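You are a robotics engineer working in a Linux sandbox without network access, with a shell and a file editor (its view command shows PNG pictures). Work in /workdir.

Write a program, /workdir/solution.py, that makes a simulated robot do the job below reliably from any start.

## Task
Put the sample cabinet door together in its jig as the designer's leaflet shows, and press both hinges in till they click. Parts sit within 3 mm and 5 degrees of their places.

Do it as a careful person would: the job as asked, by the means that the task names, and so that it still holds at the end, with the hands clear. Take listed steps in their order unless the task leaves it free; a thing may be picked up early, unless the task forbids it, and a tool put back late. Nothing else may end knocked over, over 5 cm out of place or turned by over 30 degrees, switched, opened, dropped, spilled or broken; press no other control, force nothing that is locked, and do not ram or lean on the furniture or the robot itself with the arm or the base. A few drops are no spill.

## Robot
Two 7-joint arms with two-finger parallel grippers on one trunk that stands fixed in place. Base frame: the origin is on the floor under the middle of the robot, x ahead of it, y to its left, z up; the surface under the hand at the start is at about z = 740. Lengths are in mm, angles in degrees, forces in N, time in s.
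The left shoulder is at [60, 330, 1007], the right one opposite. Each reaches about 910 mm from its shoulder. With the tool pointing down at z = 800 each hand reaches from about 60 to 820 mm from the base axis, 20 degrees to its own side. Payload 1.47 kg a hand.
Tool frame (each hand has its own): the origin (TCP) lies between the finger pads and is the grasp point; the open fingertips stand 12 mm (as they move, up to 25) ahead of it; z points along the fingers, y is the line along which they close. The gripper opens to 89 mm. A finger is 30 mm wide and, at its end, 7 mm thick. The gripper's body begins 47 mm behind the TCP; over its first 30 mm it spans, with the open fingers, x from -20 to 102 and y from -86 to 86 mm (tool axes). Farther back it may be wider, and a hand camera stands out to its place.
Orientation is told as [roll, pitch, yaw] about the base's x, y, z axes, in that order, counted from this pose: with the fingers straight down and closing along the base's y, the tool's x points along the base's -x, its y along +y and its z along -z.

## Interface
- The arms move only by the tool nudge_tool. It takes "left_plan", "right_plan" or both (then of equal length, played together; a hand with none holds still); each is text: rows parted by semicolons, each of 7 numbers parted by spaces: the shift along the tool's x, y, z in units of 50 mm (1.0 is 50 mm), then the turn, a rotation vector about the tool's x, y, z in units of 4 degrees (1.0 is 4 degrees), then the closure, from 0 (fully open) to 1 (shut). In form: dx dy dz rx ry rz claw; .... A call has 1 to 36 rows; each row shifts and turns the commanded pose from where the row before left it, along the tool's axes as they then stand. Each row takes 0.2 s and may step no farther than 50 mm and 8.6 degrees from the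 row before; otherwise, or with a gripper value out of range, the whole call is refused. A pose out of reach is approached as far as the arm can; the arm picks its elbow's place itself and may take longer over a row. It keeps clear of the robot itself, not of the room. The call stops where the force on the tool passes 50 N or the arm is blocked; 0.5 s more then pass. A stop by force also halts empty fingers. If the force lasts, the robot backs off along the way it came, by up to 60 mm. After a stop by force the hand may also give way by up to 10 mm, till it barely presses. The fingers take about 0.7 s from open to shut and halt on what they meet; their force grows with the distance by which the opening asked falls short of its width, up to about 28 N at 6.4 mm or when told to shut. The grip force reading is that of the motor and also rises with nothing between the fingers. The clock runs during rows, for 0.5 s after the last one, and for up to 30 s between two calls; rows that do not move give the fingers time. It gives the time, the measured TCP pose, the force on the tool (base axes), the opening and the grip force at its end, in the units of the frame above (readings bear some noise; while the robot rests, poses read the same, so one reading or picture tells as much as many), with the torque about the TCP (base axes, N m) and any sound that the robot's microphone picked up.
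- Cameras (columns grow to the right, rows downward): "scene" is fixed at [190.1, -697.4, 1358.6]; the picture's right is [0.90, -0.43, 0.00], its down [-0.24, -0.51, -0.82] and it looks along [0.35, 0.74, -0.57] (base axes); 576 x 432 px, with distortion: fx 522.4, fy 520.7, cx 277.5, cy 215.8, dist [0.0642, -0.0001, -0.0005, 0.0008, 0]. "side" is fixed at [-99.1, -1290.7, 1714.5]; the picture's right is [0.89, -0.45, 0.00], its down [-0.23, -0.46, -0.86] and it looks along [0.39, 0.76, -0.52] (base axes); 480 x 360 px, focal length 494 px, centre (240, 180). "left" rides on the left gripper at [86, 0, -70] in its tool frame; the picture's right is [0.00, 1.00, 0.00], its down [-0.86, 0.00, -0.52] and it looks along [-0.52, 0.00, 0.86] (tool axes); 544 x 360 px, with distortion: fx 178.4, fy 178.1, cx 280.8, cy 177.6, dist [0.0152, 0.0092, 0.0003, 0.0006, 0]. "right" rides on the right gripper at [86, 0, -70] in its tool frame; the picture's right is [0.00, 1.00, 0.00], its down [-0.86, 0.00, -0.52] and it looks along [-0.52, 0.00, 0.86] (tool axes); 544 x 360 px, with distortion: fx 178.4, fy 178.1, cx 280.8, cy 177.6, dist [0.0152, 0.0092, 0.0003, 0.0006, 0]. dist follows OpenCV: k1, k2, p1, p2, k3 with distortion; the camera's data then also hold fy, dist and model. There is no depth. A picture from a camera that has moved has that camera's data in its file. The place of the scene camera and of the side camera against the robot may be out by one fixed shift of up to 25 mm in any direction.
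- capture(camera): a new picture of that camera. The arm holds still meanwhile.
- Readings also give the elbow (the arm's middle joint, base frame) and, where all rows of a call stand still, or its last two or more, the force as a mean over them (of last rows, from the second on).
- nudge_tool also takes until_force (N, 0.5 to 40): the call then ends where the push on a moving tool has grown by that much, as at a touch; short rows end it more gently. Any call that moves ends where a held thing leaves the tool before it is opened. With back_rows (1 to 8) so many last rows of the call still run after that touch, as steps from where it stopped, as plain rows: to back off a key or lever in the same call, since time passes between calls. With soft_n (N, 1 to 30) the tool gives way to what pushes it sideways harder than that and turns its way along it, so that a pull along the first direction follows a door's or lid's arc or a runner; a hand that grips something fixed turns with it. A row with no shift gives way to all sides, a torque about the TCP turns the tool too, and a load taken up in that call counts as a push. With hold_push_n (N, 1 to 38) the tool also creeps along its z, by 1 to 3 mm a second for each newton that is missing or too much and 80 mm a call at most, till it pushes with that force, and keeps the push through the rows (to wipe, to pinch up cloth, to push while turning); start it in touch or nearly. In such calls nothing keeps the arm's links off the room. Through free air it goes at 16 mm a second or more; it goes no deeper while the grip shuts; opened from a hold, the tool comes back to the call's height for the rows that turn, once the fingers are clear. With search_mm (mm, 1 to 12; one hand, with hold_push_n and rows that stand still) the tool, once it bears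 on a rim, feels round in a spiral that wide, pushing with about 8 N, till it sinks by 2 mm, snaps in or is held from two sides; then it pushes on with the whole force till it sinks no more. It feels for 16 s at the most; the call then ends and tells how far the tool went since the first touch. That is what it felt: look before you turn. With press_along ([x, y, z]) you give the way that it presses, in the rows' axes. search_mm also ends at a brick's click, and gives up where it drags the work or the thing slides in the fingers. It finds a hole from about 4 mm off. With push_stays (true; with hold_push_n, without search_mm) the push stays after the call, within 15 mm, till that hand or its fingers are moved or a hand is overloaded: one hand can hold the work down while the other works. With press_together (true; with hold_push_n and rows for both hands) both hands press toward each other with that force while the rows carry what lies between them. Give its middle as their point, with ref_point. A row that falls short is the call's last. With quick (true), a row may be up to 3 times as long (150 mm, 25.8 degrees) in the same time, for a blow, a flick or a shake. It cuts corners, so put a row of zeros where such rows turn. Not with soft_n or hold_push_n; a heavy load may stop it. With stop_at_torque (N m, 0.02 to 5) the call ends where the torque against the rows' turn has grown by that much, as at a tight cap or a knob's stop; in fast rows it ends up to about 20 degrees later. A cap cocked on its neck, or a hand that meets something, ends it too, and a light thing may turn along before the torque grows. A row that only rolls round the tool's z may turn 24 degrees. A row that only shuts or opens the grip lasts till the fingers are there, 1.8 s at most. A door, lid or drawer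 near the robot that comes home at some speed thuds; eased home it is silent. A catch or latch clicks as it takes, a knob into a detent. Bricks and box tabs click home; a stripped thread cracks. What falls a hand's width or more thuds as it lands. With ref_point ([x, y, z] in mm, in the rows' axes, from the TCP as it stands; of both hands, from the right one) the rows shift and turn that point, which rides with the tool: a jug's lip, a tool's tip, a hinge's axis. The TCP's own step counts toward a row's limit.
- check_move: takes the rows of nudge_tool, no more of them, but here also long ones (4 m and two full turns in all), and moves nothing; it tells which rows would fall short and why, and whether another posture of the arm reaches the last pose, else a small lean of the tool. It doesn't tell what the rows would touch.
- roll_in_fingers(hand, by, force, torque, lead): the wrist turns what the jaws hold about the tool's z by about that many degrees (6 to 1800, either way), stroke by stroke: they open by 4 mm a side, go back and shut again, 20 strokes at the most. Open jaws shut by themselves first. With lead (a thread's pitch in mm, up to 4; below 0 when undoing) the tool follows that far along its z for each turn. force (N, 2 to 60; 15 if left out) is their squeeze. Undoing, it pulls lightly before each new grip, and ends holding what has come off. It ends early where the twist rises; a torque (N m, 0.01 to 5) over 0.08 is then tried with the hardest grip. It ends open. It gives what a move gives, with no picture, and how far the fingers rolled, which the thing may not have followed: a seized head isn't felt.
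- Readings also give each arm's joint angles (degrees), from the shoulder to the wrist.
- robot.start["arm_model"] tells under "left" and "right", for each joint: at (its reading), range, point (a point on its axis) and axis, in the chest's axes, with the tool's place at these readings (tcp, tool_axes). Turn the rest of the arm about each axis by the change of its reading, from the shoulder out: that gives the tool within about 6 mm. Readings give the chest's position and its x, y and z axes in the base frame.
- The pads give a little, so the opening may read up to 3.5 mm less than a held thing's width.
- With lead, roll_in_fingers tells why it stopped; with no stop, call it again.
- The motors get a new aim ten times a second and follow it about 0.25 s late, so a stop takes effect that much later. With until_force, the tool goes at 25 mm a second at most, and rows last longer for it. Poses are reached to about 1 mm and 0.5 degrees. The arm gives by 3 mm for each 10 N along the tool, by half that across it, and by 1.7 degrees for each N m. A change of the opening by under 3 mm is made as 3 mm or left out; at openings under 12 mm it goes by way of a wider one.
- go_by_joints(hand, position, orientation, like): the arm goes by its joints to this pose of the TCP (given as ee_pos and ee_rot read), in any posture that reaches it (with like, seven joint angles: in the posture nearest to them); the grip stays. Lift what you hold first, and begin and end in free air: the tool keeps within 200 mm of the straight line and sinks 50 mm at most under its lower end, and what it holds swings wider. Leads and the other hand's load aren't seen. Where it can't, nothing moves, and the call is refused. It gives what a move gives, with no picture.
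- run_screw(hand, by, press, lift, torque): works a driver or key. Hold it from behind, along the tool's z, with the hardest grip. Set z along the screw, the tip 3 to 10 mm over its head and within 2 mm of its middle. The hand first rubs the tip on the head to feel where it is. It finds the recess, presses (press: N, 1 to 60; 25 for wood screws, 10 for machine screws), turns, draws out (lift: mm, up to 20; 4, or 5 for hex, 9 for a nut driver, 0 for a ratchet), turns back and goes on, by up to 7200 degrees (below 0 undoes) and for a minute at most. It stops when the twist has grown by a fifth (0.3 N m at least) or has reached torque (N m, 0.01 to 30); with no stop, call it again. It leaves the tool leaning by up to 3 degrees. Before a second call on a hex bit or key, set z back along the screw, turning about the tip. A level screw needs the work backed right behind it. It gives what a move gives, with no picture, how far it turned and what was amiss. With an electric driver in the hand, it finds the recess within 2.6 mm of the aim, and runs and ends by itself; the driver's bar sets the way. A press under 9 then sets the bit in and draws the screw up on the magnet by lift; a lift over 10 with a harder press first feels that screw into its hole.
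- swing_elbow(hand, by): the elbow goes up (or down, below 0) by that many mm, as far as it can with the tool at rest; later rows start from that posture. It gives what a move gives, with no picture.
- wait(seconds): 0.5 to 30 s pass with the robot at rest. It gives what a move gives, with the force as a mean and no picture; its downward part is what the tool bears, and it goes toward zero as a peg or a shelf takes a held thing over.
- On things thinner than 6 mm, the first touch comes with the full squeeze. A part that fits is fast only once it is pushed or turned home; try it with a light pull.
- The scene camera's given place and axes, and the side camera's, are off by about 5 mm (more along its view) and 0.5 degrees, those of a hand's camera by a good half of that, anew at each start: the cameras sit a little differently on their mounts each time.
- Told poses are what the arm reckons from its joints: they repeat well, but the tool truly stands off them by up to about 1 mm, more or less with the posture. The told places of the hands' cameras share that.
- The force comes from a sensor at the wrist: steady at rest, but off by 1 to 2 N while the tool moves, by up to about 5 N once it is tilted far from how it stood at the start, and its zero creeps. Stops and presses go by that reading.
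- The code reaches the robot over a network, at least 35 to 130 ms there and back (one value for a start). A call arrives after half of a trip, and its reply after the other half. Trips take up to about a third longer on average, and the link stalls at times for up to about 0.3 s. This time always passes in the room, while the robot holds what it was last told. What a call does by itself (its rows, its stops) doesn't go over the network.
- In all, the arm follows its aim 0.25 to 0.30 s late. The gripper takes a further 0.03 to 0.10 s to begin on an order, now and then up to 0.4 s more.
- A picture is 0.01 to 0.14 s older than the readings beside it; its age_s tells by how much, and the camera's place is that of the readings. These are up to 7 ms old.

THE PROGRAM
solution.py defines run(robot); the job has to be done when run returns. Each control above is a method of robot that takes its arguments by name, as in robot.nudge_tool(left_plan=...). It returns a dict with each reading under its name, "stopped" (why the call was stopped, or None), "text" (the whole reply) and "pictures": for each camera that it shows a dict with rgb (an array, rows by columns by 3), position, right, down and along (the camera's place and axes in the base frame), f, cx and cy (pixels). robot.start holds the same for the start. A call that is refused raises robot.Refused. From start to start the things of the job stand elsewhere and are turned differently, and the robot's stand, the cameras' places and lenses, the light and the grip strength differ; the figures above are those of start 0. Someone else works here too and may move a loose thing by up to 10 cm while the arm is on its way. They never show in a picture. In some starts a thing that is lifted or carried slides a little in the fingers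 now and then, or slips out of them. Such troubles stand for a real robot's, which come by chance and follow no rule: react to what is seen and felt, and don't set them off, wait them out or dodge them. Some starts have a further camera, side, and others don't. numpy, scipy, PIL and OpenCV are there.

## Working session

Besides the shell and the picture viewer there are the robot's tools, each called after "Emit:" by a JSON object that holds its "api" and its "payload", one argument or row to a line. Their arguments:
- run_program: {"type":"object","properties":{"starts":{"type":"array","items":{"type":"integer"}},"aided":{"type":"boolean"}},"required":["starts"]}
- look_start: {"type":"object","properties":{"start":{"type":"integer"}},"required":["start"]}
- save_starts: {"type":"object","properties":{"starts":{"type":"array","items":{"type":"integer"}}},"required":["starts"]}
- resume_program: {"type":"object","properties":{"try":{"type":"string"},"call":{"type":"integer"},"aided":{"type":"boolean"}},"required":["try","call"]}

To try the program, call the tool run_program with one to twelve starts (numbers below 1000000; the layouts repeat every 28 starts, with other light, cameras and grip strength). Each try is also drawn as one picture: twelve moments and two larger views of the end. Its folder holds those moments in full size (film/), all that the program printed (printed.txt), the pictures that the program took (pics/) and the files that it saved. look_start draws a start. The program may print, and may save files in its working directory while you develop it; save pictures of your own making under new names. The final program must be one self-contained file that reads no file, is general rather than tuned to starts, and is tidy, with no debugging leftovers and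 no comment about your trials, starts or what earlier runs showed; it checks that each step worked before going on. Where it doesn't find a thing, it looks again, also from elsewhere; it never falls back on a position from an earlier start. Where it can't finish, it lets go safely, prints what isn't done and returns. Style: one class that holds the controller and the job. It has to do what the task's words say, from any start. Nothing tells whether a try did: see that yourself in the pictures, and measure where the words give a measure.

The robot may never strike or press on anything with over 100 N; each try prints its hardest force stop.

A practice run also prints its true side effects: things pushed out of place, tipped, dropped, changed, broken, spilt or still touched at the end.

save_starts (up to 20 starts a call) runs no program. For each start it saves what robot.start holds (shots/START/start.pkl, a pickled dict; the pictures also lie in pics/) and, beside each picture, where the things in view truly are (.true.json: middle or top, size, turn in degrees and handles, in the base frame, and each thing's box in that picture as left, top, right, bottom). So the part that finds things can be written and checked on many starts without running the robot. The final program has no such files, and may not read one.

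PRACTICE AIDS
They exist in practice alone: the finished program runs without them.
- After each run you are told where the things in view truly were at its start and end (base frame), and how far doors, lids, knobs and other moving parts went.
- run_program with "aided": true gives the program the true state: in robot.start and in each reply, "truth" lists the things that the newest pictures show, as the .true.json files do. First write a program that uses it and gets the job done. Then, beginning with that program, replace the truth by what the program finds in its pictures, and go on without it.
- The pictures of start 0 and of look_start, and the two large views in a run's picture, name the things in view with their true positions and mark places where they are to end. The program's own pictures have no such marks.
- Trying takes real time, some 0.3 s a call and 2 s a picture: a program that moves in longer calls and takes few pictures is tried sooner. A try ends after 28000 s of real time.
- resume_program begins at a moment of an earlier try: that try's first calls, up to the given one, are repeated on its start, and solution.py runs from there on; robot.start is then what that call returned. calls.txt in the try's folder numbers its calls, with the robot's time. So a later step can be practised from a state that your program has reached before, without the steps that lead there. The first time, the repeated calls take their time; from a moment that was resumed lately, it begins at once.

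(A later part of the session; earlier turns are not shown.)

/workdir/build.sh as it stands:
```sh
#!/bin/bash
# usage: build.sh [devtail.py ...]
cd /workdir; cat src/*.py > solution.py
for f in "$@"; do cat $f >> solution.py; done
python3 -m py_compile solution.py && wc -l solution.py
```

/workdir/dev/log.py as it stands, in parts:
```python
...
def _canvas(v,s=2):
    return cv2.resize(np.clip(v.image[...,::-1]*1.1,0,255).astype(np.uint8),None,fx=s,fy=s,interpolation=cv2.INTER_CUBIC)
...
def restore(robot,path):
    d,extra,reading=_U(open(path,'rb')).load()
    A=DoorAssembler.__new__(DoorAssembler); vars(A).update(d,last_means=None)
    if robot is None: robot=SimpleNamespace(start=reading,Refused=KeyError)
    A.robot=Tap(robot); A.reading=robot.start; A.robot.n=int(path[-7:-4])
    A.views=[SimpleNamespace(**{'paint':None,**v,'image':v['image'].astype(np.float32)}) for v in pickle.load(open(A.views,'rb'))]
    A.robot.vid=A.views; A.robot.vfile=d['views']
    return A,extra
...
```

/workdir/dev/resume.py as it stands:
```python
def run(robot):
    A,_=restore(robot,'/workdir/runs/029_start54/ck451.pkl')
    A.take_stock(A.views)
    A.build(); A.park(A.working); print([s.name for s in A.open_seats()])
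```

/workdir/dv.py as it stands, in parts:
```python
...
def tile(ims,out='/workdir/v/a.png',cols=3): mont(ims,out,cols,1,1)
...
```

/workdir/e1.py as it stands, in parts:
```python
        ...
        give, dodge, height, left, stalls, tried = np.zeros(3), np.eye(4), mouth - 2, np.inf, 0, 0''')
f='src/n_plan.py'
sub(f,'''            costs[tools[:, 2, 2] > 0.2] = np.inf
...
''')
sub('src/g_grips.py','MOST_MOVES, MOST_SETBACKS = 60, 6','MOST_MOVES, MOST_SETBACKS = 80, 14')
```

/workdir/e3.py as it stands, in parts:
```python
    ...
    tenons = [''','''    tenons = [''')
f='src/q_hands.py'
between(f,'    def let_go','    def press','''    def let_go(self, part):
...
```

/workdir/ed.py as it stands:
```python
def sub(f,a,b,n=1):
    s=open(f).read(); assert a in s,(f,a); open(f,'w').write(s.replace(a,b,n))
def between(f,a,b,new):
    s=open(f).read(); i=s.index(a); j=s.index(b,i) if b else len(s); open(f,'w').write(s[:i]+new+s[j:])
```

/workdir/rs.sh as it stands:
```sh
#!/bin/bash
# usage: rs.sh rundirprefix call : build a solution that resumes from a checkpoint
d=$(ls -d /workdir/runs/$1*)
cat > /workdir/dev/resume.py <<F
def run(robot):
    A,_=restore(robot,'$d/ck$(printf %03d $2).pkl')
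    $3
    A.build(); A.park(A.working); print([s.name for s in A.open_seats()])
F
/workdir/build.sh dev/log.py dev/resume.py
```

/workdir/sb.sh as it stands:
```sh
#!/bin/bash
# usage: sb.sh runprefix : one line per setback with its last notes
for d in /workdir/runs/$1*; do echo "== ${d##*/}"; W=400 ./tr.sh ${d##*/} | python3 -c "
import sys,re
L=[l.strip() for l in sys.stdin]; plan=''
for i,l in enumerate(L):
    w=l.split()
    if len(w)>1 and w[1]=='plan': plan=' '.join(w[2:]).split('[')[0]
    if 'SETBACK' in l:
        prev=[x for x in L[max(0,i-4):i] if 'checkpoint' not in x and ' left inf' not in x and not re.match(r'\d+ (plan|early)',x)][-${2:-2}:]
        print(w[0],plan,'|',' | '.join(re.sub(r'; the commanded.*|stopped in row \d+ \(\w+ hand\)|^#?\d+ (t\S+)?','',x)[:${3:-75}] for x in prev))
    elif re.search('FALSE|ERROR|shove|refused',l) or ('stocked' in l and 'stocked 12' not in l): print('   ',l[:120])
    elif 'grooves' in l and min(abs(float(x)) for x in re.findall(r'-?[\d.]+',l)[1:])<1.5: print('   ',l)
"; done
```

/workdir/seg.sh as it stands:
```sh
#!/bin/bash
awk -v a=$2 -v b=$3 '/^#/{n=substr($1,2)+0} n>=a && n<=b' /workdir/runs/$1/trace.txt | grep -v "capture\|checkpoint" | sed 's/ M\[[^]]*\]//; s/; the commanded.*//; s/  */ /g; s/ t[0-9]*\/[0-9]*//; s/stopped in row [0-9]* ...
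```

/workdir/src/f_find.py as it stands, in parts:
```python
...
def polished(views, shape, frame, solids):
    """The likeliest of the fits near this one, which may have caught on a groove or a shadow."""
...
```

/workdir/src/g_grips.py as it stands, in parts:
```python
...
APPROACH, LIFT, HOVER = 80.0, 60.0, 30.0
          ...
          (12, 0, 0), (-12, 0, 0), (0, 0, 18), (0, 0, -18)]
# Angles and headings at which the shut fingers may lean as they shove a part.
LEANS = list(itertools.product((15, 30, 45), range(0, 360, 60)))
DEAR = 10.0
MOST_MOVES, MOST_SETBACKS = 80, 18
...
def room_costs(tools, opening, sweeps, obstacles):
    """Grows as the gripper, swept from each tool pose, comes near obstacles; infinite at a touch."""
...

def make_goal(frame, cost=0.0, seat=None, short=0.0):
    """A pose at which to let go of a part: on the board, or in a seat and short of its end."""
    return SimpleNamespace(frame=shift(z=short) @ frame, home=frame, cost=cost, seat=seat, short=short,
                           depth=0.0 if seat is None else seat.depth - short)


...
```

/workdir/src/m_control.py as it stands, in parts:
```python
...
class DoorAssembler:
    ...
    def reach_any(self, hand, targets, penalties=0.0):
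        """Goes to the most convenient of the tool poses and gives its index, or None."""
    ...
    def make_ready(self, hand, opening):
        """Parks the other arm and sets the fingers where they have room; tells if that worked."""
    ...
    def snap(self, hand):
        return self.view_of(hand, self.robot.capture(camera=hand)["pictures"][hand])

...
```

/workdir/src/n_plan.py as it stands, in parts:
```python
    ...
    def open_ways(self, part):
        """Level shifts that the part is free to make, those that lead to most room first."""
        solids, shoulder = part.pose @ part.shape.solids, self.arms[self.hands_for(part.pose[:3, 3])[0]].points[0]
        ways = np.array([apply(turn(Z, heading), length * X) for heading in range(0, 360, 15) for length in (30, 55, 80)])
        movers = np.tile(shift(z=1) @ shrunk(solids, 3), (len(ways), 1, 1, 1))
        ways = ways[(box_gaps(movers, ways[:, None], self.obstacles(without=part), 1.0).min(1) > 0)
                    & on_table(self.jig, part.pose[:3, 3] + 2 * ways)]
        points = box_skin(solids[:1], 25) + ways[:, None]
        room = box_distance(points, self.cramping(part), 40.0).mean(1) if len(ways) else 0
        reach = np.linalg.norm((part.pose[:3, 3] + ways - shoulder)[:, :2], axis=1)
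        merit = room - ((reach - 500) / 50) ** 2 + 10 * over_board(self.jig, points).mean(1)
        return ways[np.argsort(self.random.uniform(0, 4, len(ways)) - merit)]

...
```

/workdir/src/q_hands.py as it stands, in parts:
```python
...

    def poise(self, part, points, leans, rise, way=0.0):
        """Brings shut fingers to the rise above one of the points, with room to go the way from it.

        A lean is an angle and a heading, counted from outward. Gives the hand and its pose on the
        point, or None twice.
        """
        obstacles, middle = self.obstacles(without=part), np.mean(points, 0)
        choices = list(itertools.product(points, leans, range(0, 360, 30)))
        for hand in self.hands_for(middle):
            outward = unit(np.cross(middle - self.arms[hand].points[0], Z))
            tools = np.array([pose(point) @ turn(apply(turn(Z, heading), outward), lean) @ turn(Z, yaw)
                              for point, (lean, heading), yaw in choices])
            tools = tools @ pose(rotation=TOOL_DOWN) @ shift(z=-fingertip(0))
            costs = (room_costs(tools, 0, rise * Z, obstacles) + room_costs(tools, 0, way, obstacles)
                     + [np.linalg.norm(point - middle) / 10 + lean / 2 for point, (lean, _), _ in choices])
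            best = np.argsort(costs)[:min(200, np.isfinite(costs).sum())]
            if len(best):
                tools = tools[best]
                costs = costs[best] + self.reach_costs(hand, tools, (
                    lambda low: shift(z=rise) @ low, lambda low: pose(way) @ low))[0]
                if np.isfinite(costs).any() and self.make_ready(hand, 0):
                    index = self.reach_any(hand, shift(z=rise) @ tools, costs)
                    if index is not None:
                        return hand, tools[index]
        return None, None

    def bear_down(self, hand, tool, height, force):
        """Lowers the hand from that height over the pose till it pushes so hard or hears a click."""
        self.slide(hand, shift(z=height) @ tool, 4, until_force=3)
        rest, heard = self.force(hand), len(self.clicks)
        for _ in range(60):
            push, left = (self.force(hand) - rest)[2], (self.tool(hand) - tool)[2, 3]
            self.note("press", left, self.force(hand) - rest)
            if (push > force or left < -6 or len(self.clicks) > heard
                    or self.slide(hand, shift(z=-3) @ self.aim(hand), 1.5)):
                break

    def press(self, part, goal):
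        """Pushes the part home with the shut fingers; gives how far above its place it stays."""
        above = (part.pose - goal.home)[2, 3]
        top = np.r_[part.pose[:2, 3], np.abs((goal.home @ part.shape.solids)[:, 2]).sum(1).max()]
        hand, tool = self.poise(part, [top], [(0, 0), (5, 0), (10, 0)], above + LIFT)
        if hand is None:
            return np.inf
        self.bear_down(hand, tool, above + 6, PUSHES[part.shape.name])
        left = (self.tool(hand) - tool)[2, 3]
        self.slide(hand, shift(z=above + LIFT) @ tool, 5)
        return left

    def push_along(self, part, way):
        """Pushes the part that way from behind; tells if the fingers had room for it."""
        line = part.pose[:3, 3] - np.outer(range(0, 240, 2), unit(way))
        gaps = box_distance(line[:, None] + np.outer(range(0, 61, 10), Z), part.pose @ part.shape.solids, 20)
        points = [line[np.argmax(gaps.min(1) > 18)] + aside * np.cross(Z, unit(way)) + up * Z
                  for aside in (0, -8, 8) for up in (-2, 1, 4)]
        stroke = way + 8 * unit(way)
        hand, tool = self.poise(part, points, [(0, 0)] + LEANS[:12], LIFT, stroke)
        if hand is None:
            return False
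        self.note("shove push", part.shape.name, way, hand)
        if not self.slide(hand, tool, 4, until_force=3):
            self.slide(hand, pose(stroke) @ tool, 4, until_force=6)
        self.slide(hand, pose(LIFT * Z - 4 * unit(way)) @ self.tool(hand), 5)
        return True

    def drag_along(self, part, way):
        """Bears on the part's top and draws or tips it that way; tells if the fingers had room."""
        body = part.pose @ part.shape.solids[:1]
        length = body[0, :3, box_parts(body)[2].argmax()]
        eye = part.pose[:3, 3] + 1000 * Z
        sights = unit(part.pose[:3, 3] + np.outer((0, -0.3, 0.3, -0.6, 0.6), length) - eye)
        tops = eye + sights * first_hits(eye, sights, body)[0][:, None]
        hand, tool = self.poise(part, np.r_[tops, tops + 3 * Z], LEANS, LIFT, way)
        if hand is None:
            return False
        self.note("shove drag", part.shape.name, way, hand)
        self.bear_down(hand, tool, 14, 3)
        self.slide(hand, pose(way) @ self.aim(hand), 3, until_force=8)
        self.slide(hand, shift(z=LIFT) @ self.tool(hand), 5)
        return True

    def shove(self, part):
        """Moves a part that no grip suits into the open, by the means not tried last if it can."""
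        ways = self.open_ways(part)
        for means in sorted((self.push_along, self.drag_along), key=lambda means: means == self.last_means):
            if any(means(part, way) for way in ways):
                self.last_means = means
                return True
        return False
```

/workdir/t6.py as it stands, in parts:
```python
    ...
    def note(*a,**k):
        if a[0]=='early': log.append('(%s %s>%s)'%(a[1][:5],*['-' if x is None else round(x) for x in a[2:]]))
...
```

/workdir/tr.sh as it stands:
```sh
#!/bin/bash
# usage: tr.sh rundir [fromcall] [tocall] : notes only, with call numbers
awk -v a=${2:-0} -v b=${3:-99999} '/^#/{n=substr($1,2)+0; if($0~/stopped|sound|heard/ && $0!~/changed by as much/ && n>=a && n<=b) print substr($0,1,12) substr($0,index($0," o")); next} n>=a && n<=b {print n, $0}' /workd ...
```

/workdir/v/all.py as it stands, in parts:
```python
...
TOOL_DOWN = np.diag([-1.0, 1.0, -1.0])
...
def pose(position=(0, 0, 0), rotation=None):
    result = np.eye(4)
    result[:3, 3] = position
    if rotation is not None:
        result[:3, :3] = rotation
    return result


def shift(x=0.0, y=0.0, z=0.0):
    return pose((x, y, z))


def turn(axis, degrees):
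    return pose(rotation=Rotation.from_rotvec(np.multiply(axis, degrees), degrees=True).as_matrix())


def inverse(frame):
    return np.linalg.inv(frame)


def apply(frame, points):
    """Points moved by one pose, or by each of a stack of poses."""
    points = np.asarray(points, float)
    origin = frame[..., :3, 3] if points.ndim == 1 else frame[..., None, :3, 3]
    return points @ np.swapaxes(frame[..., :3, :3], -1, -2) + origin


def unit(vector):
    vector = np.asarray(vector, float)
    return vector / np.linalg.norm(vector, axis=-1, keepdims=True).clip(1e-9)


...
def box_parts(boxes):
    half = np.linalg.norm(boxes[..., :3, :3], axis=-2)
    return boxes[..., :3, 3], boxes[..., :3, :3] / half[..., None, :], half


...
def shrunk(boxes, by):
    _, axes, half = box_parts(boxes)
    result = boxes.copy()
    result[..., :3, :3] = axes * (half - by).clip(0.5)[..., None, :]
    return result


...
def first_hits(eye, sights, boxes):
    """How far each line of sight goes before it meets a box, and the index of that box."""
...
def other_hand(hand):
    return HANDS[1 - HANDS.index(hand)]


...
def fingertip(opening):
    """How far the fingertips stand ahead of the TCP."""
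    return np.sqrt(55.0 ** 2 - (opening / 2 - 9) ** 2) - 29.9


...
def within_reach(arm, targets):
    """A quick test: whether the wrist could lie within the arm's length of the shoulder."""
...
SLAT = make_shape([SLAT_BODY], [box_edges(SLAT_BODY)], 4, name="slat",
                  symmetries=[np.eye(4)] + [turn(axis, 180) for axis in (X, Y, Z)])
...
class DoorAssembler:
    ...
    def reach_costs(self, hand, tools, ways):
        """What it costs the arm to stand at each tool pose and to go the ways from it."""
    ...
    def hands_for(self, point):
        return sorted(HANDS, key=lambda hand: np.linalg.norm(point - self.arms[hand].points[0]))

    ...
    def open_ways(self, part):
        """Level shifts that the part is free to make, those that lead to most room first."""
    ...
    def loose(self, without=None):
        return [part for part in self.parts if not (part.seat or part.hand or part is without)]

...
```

Emit:
{"api": "resume_program", "payload": {
  "try": "029_start54",
  "call": 451,
  "aided": true
}}

```text
start 54: the program ran to its end; ended at 2333 s after 737 calls; force stops 0; side effects: none; picture: runs/031_start54/film.png
truly, at the start (base frame, mm): end rail middle [590.0, -393.0, 767.0], turned -78.0 degrees; middle rail middle [389.0, -169.0, 759.0], turned -156.0 degrees; end rail middle [615.0, -428.0, 812.0], turned 10.0 degrees; beadboard slat middle [435.0, 280.0, 769.0], turned -90.0 degrees; beadboard slat middle [543.0, 280.0, 769.0], turned -90.0 degrees; beadboard slat middle [705.0, 280.0, 769.0], turned -90.0 degrees; beadboard slat middle [489.0, 280.0, 769.0], turned -90.0 degrees; beadboard slat middle [597.0, 280.0, 769.0], turned -90.0 degrees; beadboard slat middle [651.0, 280.0, 769.0],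 turned -90.0 degrees; hinge stile middle [445.0, -30.0, 771.0], turned -89.0 degrees; barrel hinge middle [685.0, -237.0, 756.0], turned -162.0 degrees; barrel hinge middle [593.0, -282.0, 756.0], turned 121.0 degrees; knob stile middle [550.0, -30.0, 771.0], turned -90.0 degrees; door kit board middle [575.0, -30.0, 756.0], turned -90.0 degrees
truly, at the end (base frame, mm): end rail middle [565.0, 148.0, 847.0], turned -90.0 degrees; middle rail middle [565.0, -29.0, 847.0], turned 90.0 degrees; end rail middle [565.0, -208.0, 847.0], turned 90.0 degrees; beadboard slat middle [565.0, 60.0, 886.0], turned -90.0 degrees; beadboard slat middle [565.0, 59.0, 846.0], turned -90.0 degrees; beadboard slat middle [565.0, 60.0, 806.0], turned -90.0 degrees; beadboard slat middle [588.0, -53.0, 769.0], turned 88.0 degrees; beadboard slat middle [565.0, -120.0, 846.0], turned -90.0 degrees; beadboard slat middle [565.0, -117.0, 806.0], turned -90.0 degrees; hinge stile middle [445.0, -30.0, 771.0], turned -89.0 degrees; barrel hinge middle [685.0, -237.0, 756.0], turned -162.0 degrees; barrel hinge middle [676.0, -169.0, 756.0], turned 120.0 degrees
truly, parts that move: drink can ring pull turns from 0 (shut) to 100 (open) degrees: -0 at the start, -0 to -0 on the way, -0 at the end
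['the cream slat of row 3']
```

```bash
cd /workdir; W=170 ./tr.sh 031_start54 | grep -vE "checkpoint|jig moved|in seat|stocked|early" | head -40; ./seg.sh 031_start54 451 462 | cut -c1-200
```

```text
 stock [('hinge stile', ([445., -31., 772.]), ([0., 0.])), ('slat', ([595., -54., 767.]), ([-1., -1.])), ('hinge', ([685., -237., 755.]), ([0., 0.])), ('hinge', ([676., -
 plan
456 shove drag slat [53.13 -14.24 0. ] right
457 press 14.20 [0. 0. 0.]
458 press 11.20 [0.3 -0.4 0.2]
459 press 8.00 [0.2 0. -0.1]
460 press 4.90 [-0.1 0.2 0.4]
461 press 2.40 [0. -0.1 0.3]
462 press -0.60 [0.5 -0.5 0.4]
463 press -4.40 [0. -0.3 0.6]
464 press -6.30 [0.9 -0.1 1.1]
466 SETBACK
507 stock [('hinge stile', ([445., -31., 771.]), ([0., 0.])), ('slat', ([587., -54., 770.]), ([-1., -1.])), ('hinge', ([685., -237., 756.]), ([0., 0.])), ('hinge', ([676.
507 plan
507 SETBACK
549 stock [('hinge stile', ([445., -31., 772.]), ([0., 0.])), ('slat', ([587., -54., 770.]), ([-1., -1.])), ('hinge', ([685., -237., 756.]), ([0., 0.])), ('hinge', ([676.
549 plan
549 SETBACK
589 stock [('hinge stile', ([445., -31., 772.]), ([0., 0.])), ('slat', ([587., -54., 769.]), ([-1., -1.])), ('hinge', ([685., -237., 756.]), ([0., 0.])), ('hinge', ([676.
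589 plan
589 SETBACK
631 stock [('hinge stile', ([445., -31., 772.]), ([0., 0.])), ('slat', ([587., -54., 769.]), ([-1., -1.])), ('hinge', ([685., -238., 756.]), ([0., 0.])), ('hinge', ([676.
631 plan
631 SETBACK
671 stock [('hinge stile', ([445., -31., 772.]), ([0., 0.])), ('slat', ([587., -54., 769.]), ([-1., -1.])), ('hinge', ([685., -238., 756.]), ([0., 0.])), ('hinge', ([676.
671 plan
671 SETBACK
712 stock [('hinge stile', ([445., -31., 772.]), ([0., 0.])), ('slat', ([587., -54., 769.]), ([-1., -1.])), ('hinge', ([685., -237., 756.]), ([0., 0.])), ('hinge', ([676.
712 plan
712 SETBACK
751 stock [('hinge stile', ([445., -31., 772.]), ([0., 0.])), ('slat', ([587., -54., 770.]), ([-1., -1.])), ('hinge', ([685., -238., 756.]), ([0., 0.])), ('hinge', ([676.
751 plan
751 SETBACK
790 stock [('hinge stile', ([445., -31., 772.]), ([0., 0.])), ('slat', ([587., -54., 769.]), ([-1., -1.])), ('hinge', ([685., -238., 756.]), ([0., 0.])), ('hinge', ([676.
790 plan
790 SETBACK
830 stock [('hinge stile', ([445., -31., 772.]), ([0., 0.])), ('slat', ([587., -53., 770.]), ([-1., -1.])), ('hinge', ([685., -237., 756.]), ([0., 0.])), ('hinge', ([676.
830 plan
830 SETBACK
870 stock [('hinge stile', ([445., -31., 772.]), ([0., 0.])), ('slat', ([587., -54., 770.]), ([-1., -1.])), ('hinge', ([685., -238., 756.]), ([0., 0.])), ('hinge', ([676.
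#452 go_by left p[477.7, 173.8, 1103.2] F[-0.2, -0.3, -0.3] o88.8 [ 12 -6 6 102 3 84 108] dq 0
#453 go_by left p[329.7, 259.9, 1159.8] F[-0.1, -0.5, -0.5] o88.8 [ -6 -36 12 116 7 99 95] dq 1
#454 nudge right p[329.6, -259.8, 1160.1] F[-0.3, 0.2, 0.6] o0.0
#455 go_by right p[495.4, -171.4, 1077.7] F[-0.4, -0.1, 0.0] o0.0 [17 6 -3 91 11 94 87] dq 2
#456 go_by right p[603.5, -103.6, 868.4] F[-0.5, 0.1, 0.2] o0.0 [15 47 -2 65 22 90 69] dq 0
 > shove drag slat [ 53.13 -14.24 0. ] right
#457 nudge right u3 p[603.7, -103.7, 822.9] F[-0.4, 0.5, 0.1] o0.0
 > press 14.20 [0. 0. 0.]
#458 nudge right p[603.8, -103.7, 819.9] F[-0.1, 0.1, 0.3] o0.0
 > press 11.20 [ 0.3 -0.4 0.2]
#459 nudge right p[603.5, -103.6, 816.7] F[-0.2, 0.5, 0.0] o0.0
 > press 8.00 [ 0.2 0. -0.1]
#460 nudge right p[603.7, -103.6, 813.6] F[-0.5, 0.7, 0.5] o0.0
 > press 4.90 [-0.1 0.2 0.4]
#461 nudge right p[603.8, -103.5, 811.1] F[-0.4, 0.4, 0.4] o0.0
 > press 2.40 [ 0. -0.1 0.3]
#462 nudge right p[603.3, -102.9, 808.1] F[0.1, 0.0, 0.5] o0.0
 > press -0.60 [ 0.5 -0.5 0.4]
```

```bash
cd /workdir && python3 - <<'E'
from ed import *
f='src/q_hands.py'
between(f,'    def poise(self','    def bear_down','''    def poise(self, part, tools, costs, rise, way=0.0):
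        """Brings shut fingers to the rise above one of the poses, with room to go the way from it.

        Gives the hand and that pose, or None twice.
        """
        obstacles = self.obstacles(without=part)
        for sweep in (rise * Z, way):
            costs = costs + room_costs(tools, 0, sweep, obstacles)
            tools, costs = tools[np.isfinite(costs)], costs[np.isfinite(costs)]
        for hand in self.hands_for(part.pose[:3, 3]):
            near = np.flatnonzero(within_reach(self.arms[hand], tools))
            best = near[np.argsort(costs[near])[:200]]
            if len(best):
                totals = costs[best] + self.reach_costs(hand, tools[best], (
                    lambda low: shift(z=rise) @ low, lambda low: pose(way) @ low))[0]
                if np.isfinite(totals).any() and self.make_ready(hand, 0):
                    index = self.reach_any(hand, shift(z=rise) @ tools[best], totals)
                    if index is not None:
                        return hand, tools[best[index]]
        return None, None

''')
sub(f,'self.poise(part, [top], [(0, 0), (5, 0), (10, 0)], above + LIFT)','self.poise(part, *tip_poses([top], (0, 5, 10)), above + LIFT)')
sub(f,'self.poise(part, points, [(0, 0)] + LEANS[:12], LIFT, stroke)','self.poise(part, *tip_poses(points, (0, 15, 30)), LIFT, stroke)')
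between(f,'    def drag_along','        if hand is None:\n            return False\n        self.note("shove drag"','''    def drag_along(self, part, way):
        """Bears on the part's top and draws or tips it that way; tells if the fingers had room.

        Steeply leaning fingers have to touch with their lowest corner, or the part slips from under them.
        """
        body, eye = part.pose @ part.shape.solids[:1], part.pose[:3, 3] + 1000 * Z
        length = body[0, :3, box_parts(body)[2].argmax()]
        sights = unit(part.pose[:3, 3] + np.outer((0, -0.3, 0.3, -0.6, 0.6), length) - eye)
        tools, costs = tip_poses(eye + sights * (first_hits(eye, sights, body)[0][:, None] - 2), (0, 15, 30, 45))
        touches = np.array(list(itertools.product((-14, 0, 14), (-6, 0, 6))))
        slopes = tools[:, 2, :2] @ touches.T
        hang = slopes - slopes.min(1, keepdims=True)
        firm = (hang < 1) | (tools[:, 2, 2:3] < -0.95)
        hand, tool = self.poise(part, (tools[:, None] @ [shift(-x, -y) for x, y in touches])[firm],
                                (costs[:, None] + hang + np.abs(touches).sum(1) / 10)[firm], LIFT, way)
''')
sub(f,"if any(means(part, way) for way in ways):","if any(means(part, way) for way in ways[:30]):")
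sub('src/g_grips.py','''# Angles and headings at which the shut fingers may lean as they shove a part.
LEANS = list(itertools.product((15, 30, 45), range(0, 360, 60)))
''','')
sub('src/g_grips.py','def make_goal','''def tip_poses(points, leans):
    """Poses that set the shut fingers' end on a point; dearer by lean and away from the first point."""
    turns = [turn(apply(turn(Z, heading), X), lean) @ turn(Z, yaw) @ pose(rotation=TOOL_DOWN)
             for lean in leans for heading in range(0, 360, 45 if lean else 360) for yaw in range(0, 360, 30)]
    tips = np.array([pose(point) @ turned for point in points for turned in turns])
    costs = np.linalg.norm(tips[:, :3, 3] - points[0], axis=1) / 10 + np.degrees(np.arccos(-tips[:, 2, 2].clip(-1))) / 2
    return tips @ shift(z=-fingertip(0)), costs


def make_goal''')
E
cat > t7.py <<'E'
exec(open('dv.py').read())
A,_=restore(None,'runs/031_start54/ck507.pkl')
p=[p for p in A.loose() if p.shape is SLAT][0]
A.make_ready=lambda *a:True
def ra(hand,tools,c):
    i=c.argmin(); print(hand,c[i],np.isfinite(c).sum(),(inverse(A.jig)@shift(z=-LIFT)@tools[i])[:3]); return None
A.reach_any=ra
P0=p.pose.copy()
for dx,flat in ((0,0),(-7,0),(7,0),(-38,0),(9,1),(-54,1)):
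  for row3 in (0,):
    p.pose=shift(x=dx)@P0 if not flat else shift(x=dx,z=-16)@P0@turn(Y,90)
    W=A.open_ways(p); t=time.time(); print('at',apply(inverse(A.jig),p.pose[:3,3]),len(W),W[:2].ravel())
    if len(W): A.drag_along(p,W[0]); print('%.1fs'%(time.time()-t))
E
python3 t7.py
```

```text
at [ 21.79 -23.1   20.9 ] 12 [ 80.     0.     0.    77.27 -20.71   0.  ]
right 15.224983669894293 18 [[  1.     0.     0.    34.36]
 [  0.    -0.97   0.26 -66.83]
 [  0.    -0.26  -0.97  59.92]]
0.2s
at [ 14.79 -23.11  20.9 ] 0 []
at [ 28.79 -23.1   20.91] 15 [77.27 20.71  0.   80.    0.    0.  ]
right 14.934720972712002 37 [[  0.98  -0.02  -0.18  33.14]
 [  0.02  -0.98   0.18 -33.5 ]
 [ -0.18  -0.18  -0.97  57.26]]
0.3s
at [-16.21 -23.12  20.9 ] 0 []
at [ 30.79 -23.08   4.91] 0 []
at [-32.21 -23.1    4.89] 0 []
```

```bash
cd /workdir && python3 - <<'E'
from ed import *
f='src/n_plan.py'
sub(f,'''        movers = np.tile(shift(z=1) @ shrunk(solids, 3), (len(ways), 1, 1, 1))
''','''        movers = np.array([pose(4 * unit(way) + Z) @ shrunk(solids, 3) for way in ways])
''')
E
sed -i 's/^P0=p.pose.copy()/P0=A.jig@shift(22,-23,20)/; s/(0,0),(-7,0),(7,0),(-38,0),(9,1),(-54,1)/(0,0),(-7,0),(7,0),(-37,0),(9,1),(-53,1)/' t7.py; python3 t7.py
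```

```text
at [ 22. -23.  20.] 12 [80.    0.    0.   69.28 40.    0.  ]
right 14.736803985563688 24 [[  1.     0.     0.    35.99]
 [  0.    -0.97   0.26 -66.4 ]
 [  0.    -0.26  -0.97  67.08]]
0.2s
at [ 15. -23.  20.] 9 [80.    0.    0.   77.27 20.71  0.  ]
right 17.12027545825276 19 [[  0.98  -0.02  -0.18  33.31]
 [  0.02  -0.98   0.18 -21.38]
 [ -0.18  -0.18  -0.97  64.07]]
0.2s
at [ 29. -23.  20.] 18 [77.27 20.71  0.   80.    0.    0.  ]
right 13.110721777163281 51 [[  0.98  -0.02  -0.18  33.55]
 [  0.02  -0.98   0.18 -21.62]
 [ -0.18  -0.18  -0.97  66.63]]
0.3s
at [-15.   -23.01  19.99] 9 [-55.     0.     0.   -53.13 -14.24   0.  ]
right 17.013716923648634 32 [[ -0.98  -0.02   0.18 -33.33]
 [  0.02   0.98   0.18 -21.4 ]
 [ -0.18   0.18  -0.97  64.06]]
left 16.787355706340527 32 [[ -0.98  -0.02   0.18 -33.33]
 [  0.02   0.98   0.18 -21.4 ]
 [ -0.18   0.18  -0.97  64.06]]
0.2s
at [ 31.   -22.98   4.  ] 9 [77.27 20.71  0.   80.    0.    0.  ]
right 14.251075671840004 23 [[  0.98  -0.02  -0.18  35.56]
 [  0.02  -0.98   0.18 -43.34]
 [ -0.18  -0.18  -0.97  34.63]]
0.3s
at [-31.   -23.     3.99] 6 [-53.13  14.24   0.   -55.     0.     0.  ]
0.1s
```

```bash
cd /workdir && ./rs.sh 031_start54 507 "global MOST_SETBACKS; MOST_SETBACKS=6"; head -3 runs/031_start54/calls.txt; grep -c . runs/031_start54/calls.txt
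```

```text
2573 solution.py
1 2.3 s go_by_joints
2 7.2 s nudge_tool
3 9.0 s go_by_joints
1188
```

Emit:
{"api": "resume_program", "payload": {
  "try": "031_start54",
  "call": 507,
  "aided": true
}}

```text
start 54: the program ran to its end; ended at 1594 s after 340 calls; force stops 0; side effects: none; picture: runs/032_start54/film.png
truly, at the start (base frame, mm): end rail middle [590.0, -393.0, 767.0], turned -78.0 degrees; middle rail middle [389.0, -169.0, 759.0], turned -156.0 degrees; end rail middle [615.0, -428.0, 812.0], turned 10.0 degrees; beadboard slat middle [435.0, 280.0, 769.0], turned -90.0 degrees; beadboard slat middle [543.0, 280.0, 769.0], turned -90.0 degrees; beadboard slat middle [705.0, 280.0, 769.0], turned -90.0 degrees; beadboard slat middle [489.0, 280.0, 769.0], turned -90.0 degrees; beadboard slat middle [597.0, 280.0, 769.0], turned -90.0 degrees; beadboard slat middle [651.0, 280.0, 769.0], turned -90.0 degrees; hinge stile middle [445.0, -30.0, 771.0], turned -89.0 degrees; barrel hinge middle [685.0, -237.0, 756.0], turned -162.0 degrees; barrel hinge middle [593.0, -282.0, 756.0], turned 121.0 degrees; knob stile middle [550.0, -30.0, 771.0], turned -90.0 degrees; door kit board middle [575.0, -30.0, 756.0], turned -90.0 degrees
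truly, at the end (base frame, mm): end rail middle [565.0, 148.0, 847.0], turned -90.0 degrees; middle rail middle [565.0, -29.0, 847.0], turned 90.0 degrees; end rail middle [565.0, -208.0, 847.0], turned 90.0 degrees; beadboard slat middle [565.0, 60.0, 886.0], turned -90.0 degrees; beadboard slat middle [565.0, 59.0, 846.0], turned -90.0 degrees; beadboard slat middle [565.0, 60.0, 806.0], turned -90.0 degrees; beadboard slat middle [586.0, -53.0, 768.0], turned 90.0 degrees; beadboard slat middle [565.0, -120.0, 846.0], turned -90.0 degrees; beadboard slat middle [565.0, -117.0, 806.0], turned -90.0 degrees; hinge stile middle [445.0, -30.0, 771.0], turned -89.0 degrees; barrel hinge middle [685.0, -237.0, 756.0], turned -162.0 degrees; barrel hinge middle [676.0, -169.0, 756.0], turned 120.0 degrees
truly, parts that move: drink can ring pull turns from 0 (shut) to 100 (open) degrees: -0 at the start, -0 to -0 on the way, -0 at the end
['the cream slat of row 3']
```

```bash
cd /workdir && W=130 ./tr.sh 032_start54 | grep -vE "checkpoint|jig moved|in seat|stocked|early|press (1|8|5)" | sed "s/('hinge stile', ([^)]*), ([^)]*)), //; s/, ('hinge.*//" | head -50; ./seg.sh 032_start54 508 524 | cut -c1-200
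```

```text
 plan
513 shove drag slat [80. 0. 0.] right
518 press 3.29 [-0.7 -0.3 -0.2]
519 press 0.39 [-0.1 -0.2 0.1]
520 press -2.51 [2.6 -0.2 1.1]
521 press -4.01 [2.5 -0.4 3.2]
523 SETBACK
562 stock [('slat', ([585., -54., 769.]), ([-1., -1.]))
562 plan
568 shove drag slat [77.27 20.71 0. ] right
571 press 7.97 [-0.1 -0.2 0. ]
572 press 4.27 [-0.3 -0.3 0.2]
573 press 2.27 [-0.2 -0.2 -0.2]
574 press -0.03 [0.9 0.3 1.1]
575 press -1.63 [1.9 0.4 2.7]
576 press -3.83 [2.2 -0.2 3.1]
578 SETBACK
620 stock [('slat', ([585., -54., 769.]), ([-1., -1.]))
620 plan
625 shove drag slat [77.27 20.71 0. ] right
629 press 6.18 [0.4 0. 0.4]
630 press 2.88 [0.3 0. 0.1]
631 press -0.32 [1.8 -1. 1.2]
632 press -1.82 [2.8 -0.7 2.8]
633 press -4.02 [3.6 -0.2 4.1]
635 SETBACK
675 stock [('slat', ([585., -54., 769.]), ([-1., -1.]))
675 plan
681 shove drag slat [77.27 20.71 0. ] right
685 press 4.44 [-0.3 -0.2 0. ]
687 press -0.36 [0.9 -0.4 0.8]
688 press -2.46 [2.2 -0.6 3. ]
689 press -4.46 [2.8 -0.6 3.9]
691 SETBACK
732 stock [('slat', ([585., -54., 769.]), ([-1., -1.]))
732 plan
738 shove drag slat [77.27 -20.71 0. ] right
741 press 7.55 [0. 0.3 0. ]
742 press 4.75 [-0.3 -0.1 0. ]
744 press -0.85 [0.4 0.1 1. ]
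745 press -2.05 [2.1 0.5 2.8]
746 press -4.55 [2.4 0.1 3.6]
748 SETBACK
789 stock [('slat', ([586., -54., 768.]), ([-1., -1.]))
789 plan
795 shove drag slat [77.27 -20.71 0. ] right
799 press 4.98 [-0.5 0.1 -0.2]
801 press -0.22 [0.7 0.2 1.2]
802 press -2.32 [2. 0.7 2.5]
803 press -4.32 [2.8 0.4 4.1]
#508 go_by left p[477.3, 172.6, 1103.9] F[-0.1, 0.0, -0.1] o88.8 [ 11 -6 8 101 3 85 108] dq 1
#509 go_by left p[330.0, 259.5, 1159.7] F[0.2, -0.2, 0.3] o88.8 [ -6 -36 12 116 7 99 95] dq 0
#510 nudge right p[329.8, -260.7, 1159.5] F[0.0, -0.1, 0.5] o0.0
#511 go_by right p[482.2, -179.2, 1078.7] F[-0.2, 0.2, 0.4] o0.0 [ 14 -8 2 107 7 78 57] dq 0
#512 go_by right p[599.8, -116.1, 935.5] F[-0.5, 0.5, 0.8] o0.0 [12 20 5 99 15 58 9] dq 1
#513 go_by right p[599.8, -98.1, 869.1] F[-0.2, 0.4, 0.5] o0.0 [ 14 25 6 102 16 49 9] dq 1
 > shove drag slat [80. 0. 0.] right
#514 nudge right u3 p[599.7, -98.3, 823.1] F[-0.1, 0.2, 0.7] o0.0
 > press 14.49 [0. 0. 0.]
#515 nudge right p[599.6, -98.1, 820.3] F[-0.3, 0.2, 0.3] o0.0
 > press 11.69 [-0.2 0. -0.4]
#516 nudge right p[599.8, -98.1, 817.1] F[-0.4, 0.3, 0.3] o0.0
 > press 8.49 [-0.3 0.1 -0.4]
#517 nudge right p[599.7, -98.1, 814.0] F[-0.5, 0.3, 0.3] o0.0
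 > press 5.39 [-0.4 0.1 -0.4]
#518 nudge right p[599.8, -98.4, 811.9] F[-0.8, -0.1, 0.5] o0.0
 > press 3.29 [-0.7 -0.3 -0.2]
#519 nudge right p[600.0, -98.2, 809.0] F[-0.2, 0.0, 0.8] o0.0
 > press 0.39 [-0.1 -0.2 0.1]
#520 nudge right p[600.1, -98.4, 806.1] F[2.5, 0.0, 1.8] o0.0
 > press -2.51 [ 2.6 -0.2 1.1]
#521 nudge right p[600.4, -98.2, 804.6] F[2.4, -0.2, 3.9] o0.0
 > press -4.01 [ 2.5 -0.4 3.2]
#522 nudge right u8 p[679.7, -98.7, 801.2] F[0.0, 0.6, 0.9] o0.0
#523 nudge right p[680.4, -98.9, 861.5] F[-0.5, 0.0, 0.3] o0.0
 > SETBACK
#524 nudge right p[679.6, -98.8, 909.1] F[-0.7, 0.3, 0.5] o0.0
```

```bash
cd /workdir && python3 - <<'E'
from ed import *
sub('src/q_hands.py','itertools.product((-14, 0, 14), (-6, 0, 6))','itertools.product((-8, 0, 8), (-5, 0, 5))')
E
python3 t7.py | grep -v "^ \["; ./rs.sh 031_start54 507 "global MOST_SETBACKS; MOST_SETBACKS=6"
```

```text
at [ 22. -23.  20.] 12 [80.    0.    0.   69.28 40.    0.  ]
right 13.371692242071022 22 [[  0.98  -0.02  -0.18  34.4 ]
0.2s
at [ 15. -23.  20.] 9 [80.    0.    0.   77.27 20.71  0.  ]
0.1s
at [ 29. -23.  20.] 18 [77.27 20.71  0.   80.    0.    0.  ]
right 11.588790105082207 48 [[  0.98  -0.02  -0.18  33.53]
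0.4s
at [-15.   -23.01  19.99] 9 [-55.     0.     0.   -53.13 -14.24   0.  ]
0.1s
at [ 31.   -22.98   4.  ] 9 [77.27 20.71  0.   80.    0.    0.  ]
right 13.136519665157481 16 [[  0.98  -0.02  -0.18  35.54]
0.3s
at [-31.   -23.     3.99] 6 [-53.13  14.24   0.   -55.     0.     0.  ]
0.2s
2573 solution.py
```

Emit:
{"api": "resume_program", "payload": {
  "try": "031_start54",
  "call": 507,
  "aided": true
}}

```text
start 54: the program ran to its end; ended at 1493 s after 296 calls; force stops 0; side effects: none; picture: runs/033_start54/film.png
truly, at the start (base frame, mm): end rail middle [590.0, -393.0, 767.0], turned -78.0 degrees; middle rail middle [389.0, -169.0, 759.0], turned -156.0 degrees; end rail middle [615.0, -428.0, 812.0], turned 10.0 degrees; beadboard slat middle [435.0, 280.0, 769.0], turned -90.0 degrees; beadboard slat middle [543.0, 280.0, 769.0], turned -90.0 degrees; beadboard slat middle [705.0, 280.0, 769.0], turned -90.0 degrees; beadboard slat middle [489.0, 280.0, 769.0], turned -90.0 degrees; beadboard slat middle [597.0, 280.0, 769.0], turned -90.0 degrees; beadboard slat middle [651.0, 280.0, 769.0], turned -90.0 degrees; hinge stile middle [445.0, -30.0, 771.0], turned -89.0 degrees; barrel hinge middle [685.0, -237.0, 756.0], turned -162.0 degrees; barrel hinge middle [593.0, -282.0, 756.0], turned 121.0 degrees; knob stile middle [550.0, -30.0, 771.0], turned -90.0 degrees; door kit board middle [575.0, -30.0, 756.0], turned -90.0 degrees
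truly, at the end (base frame, mm): end rail middle [565.0, 148.0, 847.0], turned -90.0 degrees; middle rail middle [565.0, -29.0, 847.0], turned 90.0 degrees; end rail middle [565.0, -208.0, 847.0], turned 90.0 degrees; beadboard slat middle [565.0, 60.0, 886.0], turned -90.0 degrees; beadboard slat middle [565.0, 59.0, 846.0], turned -90.0 degrees; beadboard slat middle [565.0, 60.0, 806.0], turned -90.0 degrees; beadboard slat middle [588.0, -53.0, 769.0], turned 88.0 degrees; beadboard slat middle [565.0, -120.0, 846.0], turned -90.0 degrees; beadboard slat middle [565.0, -117.0, 806.0], turned -90.0 degrees; hinge stile middle [445.0, -30.0, 771.0], turned -89.0 degrees; barrel hinge middle [685.0, -237.0, 756.0], turned -162.0 degrees; barrel hinge middle [676.0, -169.0, 756.0], turned 120.0 degrees
truly, parts that move: drink can ring pull turns from 0 (shut) to 100 (open) degrees: -0 at the start, -0 to -0 on the way, -0 at the end
['the cream slat of row 3']
```

```bash
cd /workdir && W=130 ./tr.sh 033_start54 | grep -vE "checkpoint|jig moved|in seat|stocked|early|press (1|8|5)" | sed "s/('hinge stile', ([^)]*), ([^)]*)), //; s/, ('hinge.*//" | head -24; cat > dev/exp1.py <<'E'
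def run(robot):
    A,_=restore(robot,'/workdir/runs/031_start54/ck507.pkl')
    p=[p for p in A.loose() if p.shape is SLAT][0]; print(inverse(A.jig)@p.pose)
    bd=A.bear_down
    def bear(hand,tool,h,f):
        bd(hand,tool,h,f); print((inverse(A.jig)@A.tool(hand)).round(2))
        o=other_hand(hand); v=A.snap(hand); cv2.imwrite('own.png',_canvas(v))
        T=A.robot.true; print([(t['centre'],t['yaw'],t['tilt']) for t in T if 'slat' in t['name'] and t['centre'][2]<800])
    A.bear_down=bear
    A.drag_along(p,np.array([55.,0,0]))
E
./build.sh dev/log.py dev/exp1.py
```

```text
 plan
515 SETBACK
554 stock [('slat', ([587., -54., 769.]), ([-1., -1.]))
554 plan
562 SETBACK
605 stock [('slat', ([587., -54., 769.]), ([-1., -1.]))
605 plan
613 SETBACK
653 stock [('slat', ([587., -54., 769.]), ([-1., -1.]))
653 plan
661 SETBACK
704 stock [('slat', ([587., -54., 770.]), ([-1., -1.]))
704 plan
712 SETBACK
752 stock [('slat', ([587., -54., 769.]), ([-1., -1.]))
752 plan
760 SETBACK
801 stock [('slat', ([587., -54., 769.]), ([-1., -1.]))
2579 solution.py
```

```bash
cd /workdir && python3 - <<'E'
from ed import *
f='src/q_hands.py'
sub(f,'itertools.product((-8, 0, 8), (-5, 0, 5))','itertools.product((-11, -8, 0, 8, 11), (-5, 0, 5))')
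sub(f,'(costs[:, None] + hang + np.abs(touches).sum(1) / 10)[firm], LIFT, way)','(costs[:, None] + hang + ((touches / 7.5) ** 4).sum(1))[firm],\n                                LIFT * Z + 25 * unit(way), way)')
sub(f,'def poise(self, part, tools, costs, rise, way=0.0):','def poise(self, part, tools, costs, hover, way=0.0):')
sub(f,'Brings shut fingers to the rise above one of the poses','Brings shut fingers to the hover from one of the poses')
sub(f,'for sweep in (rise * Z, way):','for sweep in (hover, way):')
sub(f,'lambda low: shift(z=rise) @ low, lambda low: pose(way) @ low','lambda low: pose(hover) @ low, lambda low: pose(way) @ low')
sub(f,'shift(z=rise) @ tools[best], totals','pose(hover) @ tools[best], totals')
sub(f,'(0, 5, 10)), above + LIFT)','(0, 5, 10)), (above + LIFT) * Z)')
sub(f,'(0, 15, 30)), LIFT, stroke)','(0, 15, 30)), LIFT * Z, stroke)')
E
./rs.sh 031_start54 507 "global MOST_SETBACKS; MOST_SETBACKS=6"
```

```text
2574 solution.py
```

Emit:
{"api": "resume_program", "payload": {
  "try": "031_start54",
  "call": 507,
  "aided": true
}}

```text
start 54: the program ran to its end; ended at 1617 s after 424 calls; force stops 0; side effects: none; picture: runs/034_start54/film.png
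truly, at the start (base frame, mm): end rail middle [590.0, -393.0, 767.0], turned -78.0 degrees; middle rail middle [389.0, -169.0, 759.0], turned -156.0 degrees; end rail middle [615.0, -428.0, 812.0], turned 10.0 degrees; beadboard slat middle [435.0, 280.0, 769.0], turned -90.0 degrees; beadboard slat middle [543.0, 280.0, 769.0], turned -90.0 degrees; beadboard slat middle [705.0, 280.0, 769.0], turned -90.0 degrees; beadboard slat middle [489.0, 280.0, 769.0], turned -90.0 degrees; beadboard slat middle [597.0, 280.0, 769.0], turned -90.0 degrees; beadboard slat middle [651.0, 280.0, 769.0], turned -90.0 degrees; hinge stile middle [445.0, -30.0, 771.0], turned -89.0 degrees; barrel hinge middle [685.0, -237.0, 756.0], turned -162.0 degrees; barrel hinge middle [593.0, -282.0, 756.0], turned 121.0 degrees; knob stile middle [550.0, -30.0, 771.0], turned -90.0 degrees; door kit board middle [575.0, -30.0, 756.0], turned -90.0 degrees
truly, at the end (base frame, mm): end rail middle [565.0, 148.0, 847.0], turned -90.0 degrees; middle rail middle [565.0, -30.0, 847.0], turned 90.0 degrees; end rail middle [565.0, -207.0, 847.0], turned 90.0 degrees; beadboard slat middle [565.0, 60.0, 886.0], turned -90.0 degrees; beadboard slat middle [565.0, 59.0, 846.0], turned -90.0 degrees; beadboard slat middle [565.0, 60.0, 806.0], turned -90.0 degrees; beadboard slat middle [565.0, -117.0, 886.0], turned -90.0 degrees; beadboard slat middle [565.0, -119.0, 846.0], turned -90.0 degrees; beadboard slat middle [565.0, -117.0, 806.0], turned -90.0 degrees; hinge stile middle [565.0, -29.0, 923.0], turned -90.0 degrees; barrel hinge middle [565.0, -159.0, 947.0], turned 9.0 degrees; barrel hinge middle [565.0, 101.0, 947.0], turned 170.0 degrees
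truly, parts that move: drink can ring pull turns from 0 (shut) to 100 (open) degrees: -0 at the start, -0 to -0 on the way, -0 at the end
[]
```

```bash
cd /workdir; ./sb.sh 034 2 90; W=130 ./tr.sh 034_start54 | grep -E "plan|stock \[|left " | sed "s/('hinge stile', ([^)]*), ([^)]*)), //; s/, ('hinge.*//" | head -30
```

```text
== 034_start54
    512 shove drag slat [80. 0. 0.] right
519  | press 5.26 [0.8 -0.2 0.3] | press 5.16 [-0.7 -1. 4.3]
    563 shove drag slat [53.13 -14.24 0. ] right
572  | press -0.06 [-0.2 0.3 1.3] | press -0.16 [-1. -0.7 6. ]
    761 -- refused go_by_joints it found no way there; nothing moved
764 right hinge the right hinge 3.71  | -- refused go_by_joints it found no way there; nothing moved |  o0.0 [51 4 -22 118 72 -14 -36] dq 8 heard: thud stopped (right hand): the held thing left
832 right hinge the right hinge 11.16  | pick 0 1.00 [0.66 -0.36 -0. ] 0.36 |  o0.0 [-15 56 15 58 57 109 -131] dq 14 heard: thud stopped (right hand): the held thing le
    893 -- refused go_by_joints it found no way there; nothing moved
 plan
558 stock [('slat', ([614., -53., 752.]), ([-1., -1.]))
558 plan
612 stock [('slat', ([658., -63., 752.]), ([-1., -1.]))
612 plan right slat the cream slat of row 3 10.81 [2.45 0.23 8.12] 20 40.00 [1. -0. -0. -22.79 0. -0. ] [-1. -1.]
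644 left -0.11
666 plan right hinge stile the hinge stile 1.33 [1.16 0. 0.17] 0 22.00 [-0. -0. -1. -0. 0. 16.86] [0. 0.]
689 left 1.00
692 == checkpoint 692 ['the left hinge', 'the right hinge']
692 plan right hinge the left hinge 2.80 [1.99 0. 0.81] 5 14.00 [1. -0. 0. -23.06 -0. 13.33] [0. 4.]
722 left 0.19
725 == checkpoint 725 ['the left hinge', 'the right hinge']
751 plan right hinge the right hinge 3.71 [1.99 0. 1.72] 5 14.00 [1. -0. 0. -23.06 -0. 13.33] [-1. 1.]
#762 t1350/4 o0.0 [51 4 -22 118 72 -14 -36] dq 8 heard: thud stopped (right hand): the held thing left the tool; the commanded pos
762 left inf
806 stock [('hinge', ([783., -191., 746.]), ([0., 0.]))]
819 plan right hinge the right hinge 11.16 [3.02 4.97 3.17] 8 14.00 [0.98 -0. -0.17 -22.68 -0. 12.35] [-0.47 1.63]
#830 t1471/5 o0.0 [-15 56 15 58 57 109 -131] dq 14 heard: thud stopped (right hand): the held thing left the tool; the commanded p
830 left inf
874 stock [('hinge', ([685., -133., 755.]), ([0., 0.]))]
882 plan right hinge the right hinge 3.72 [1.99 0. 1.73] 5 14.00 [1. -0. 0. -22.06 -0. 13.33] [-1. 1.]
909 left -0.65
```

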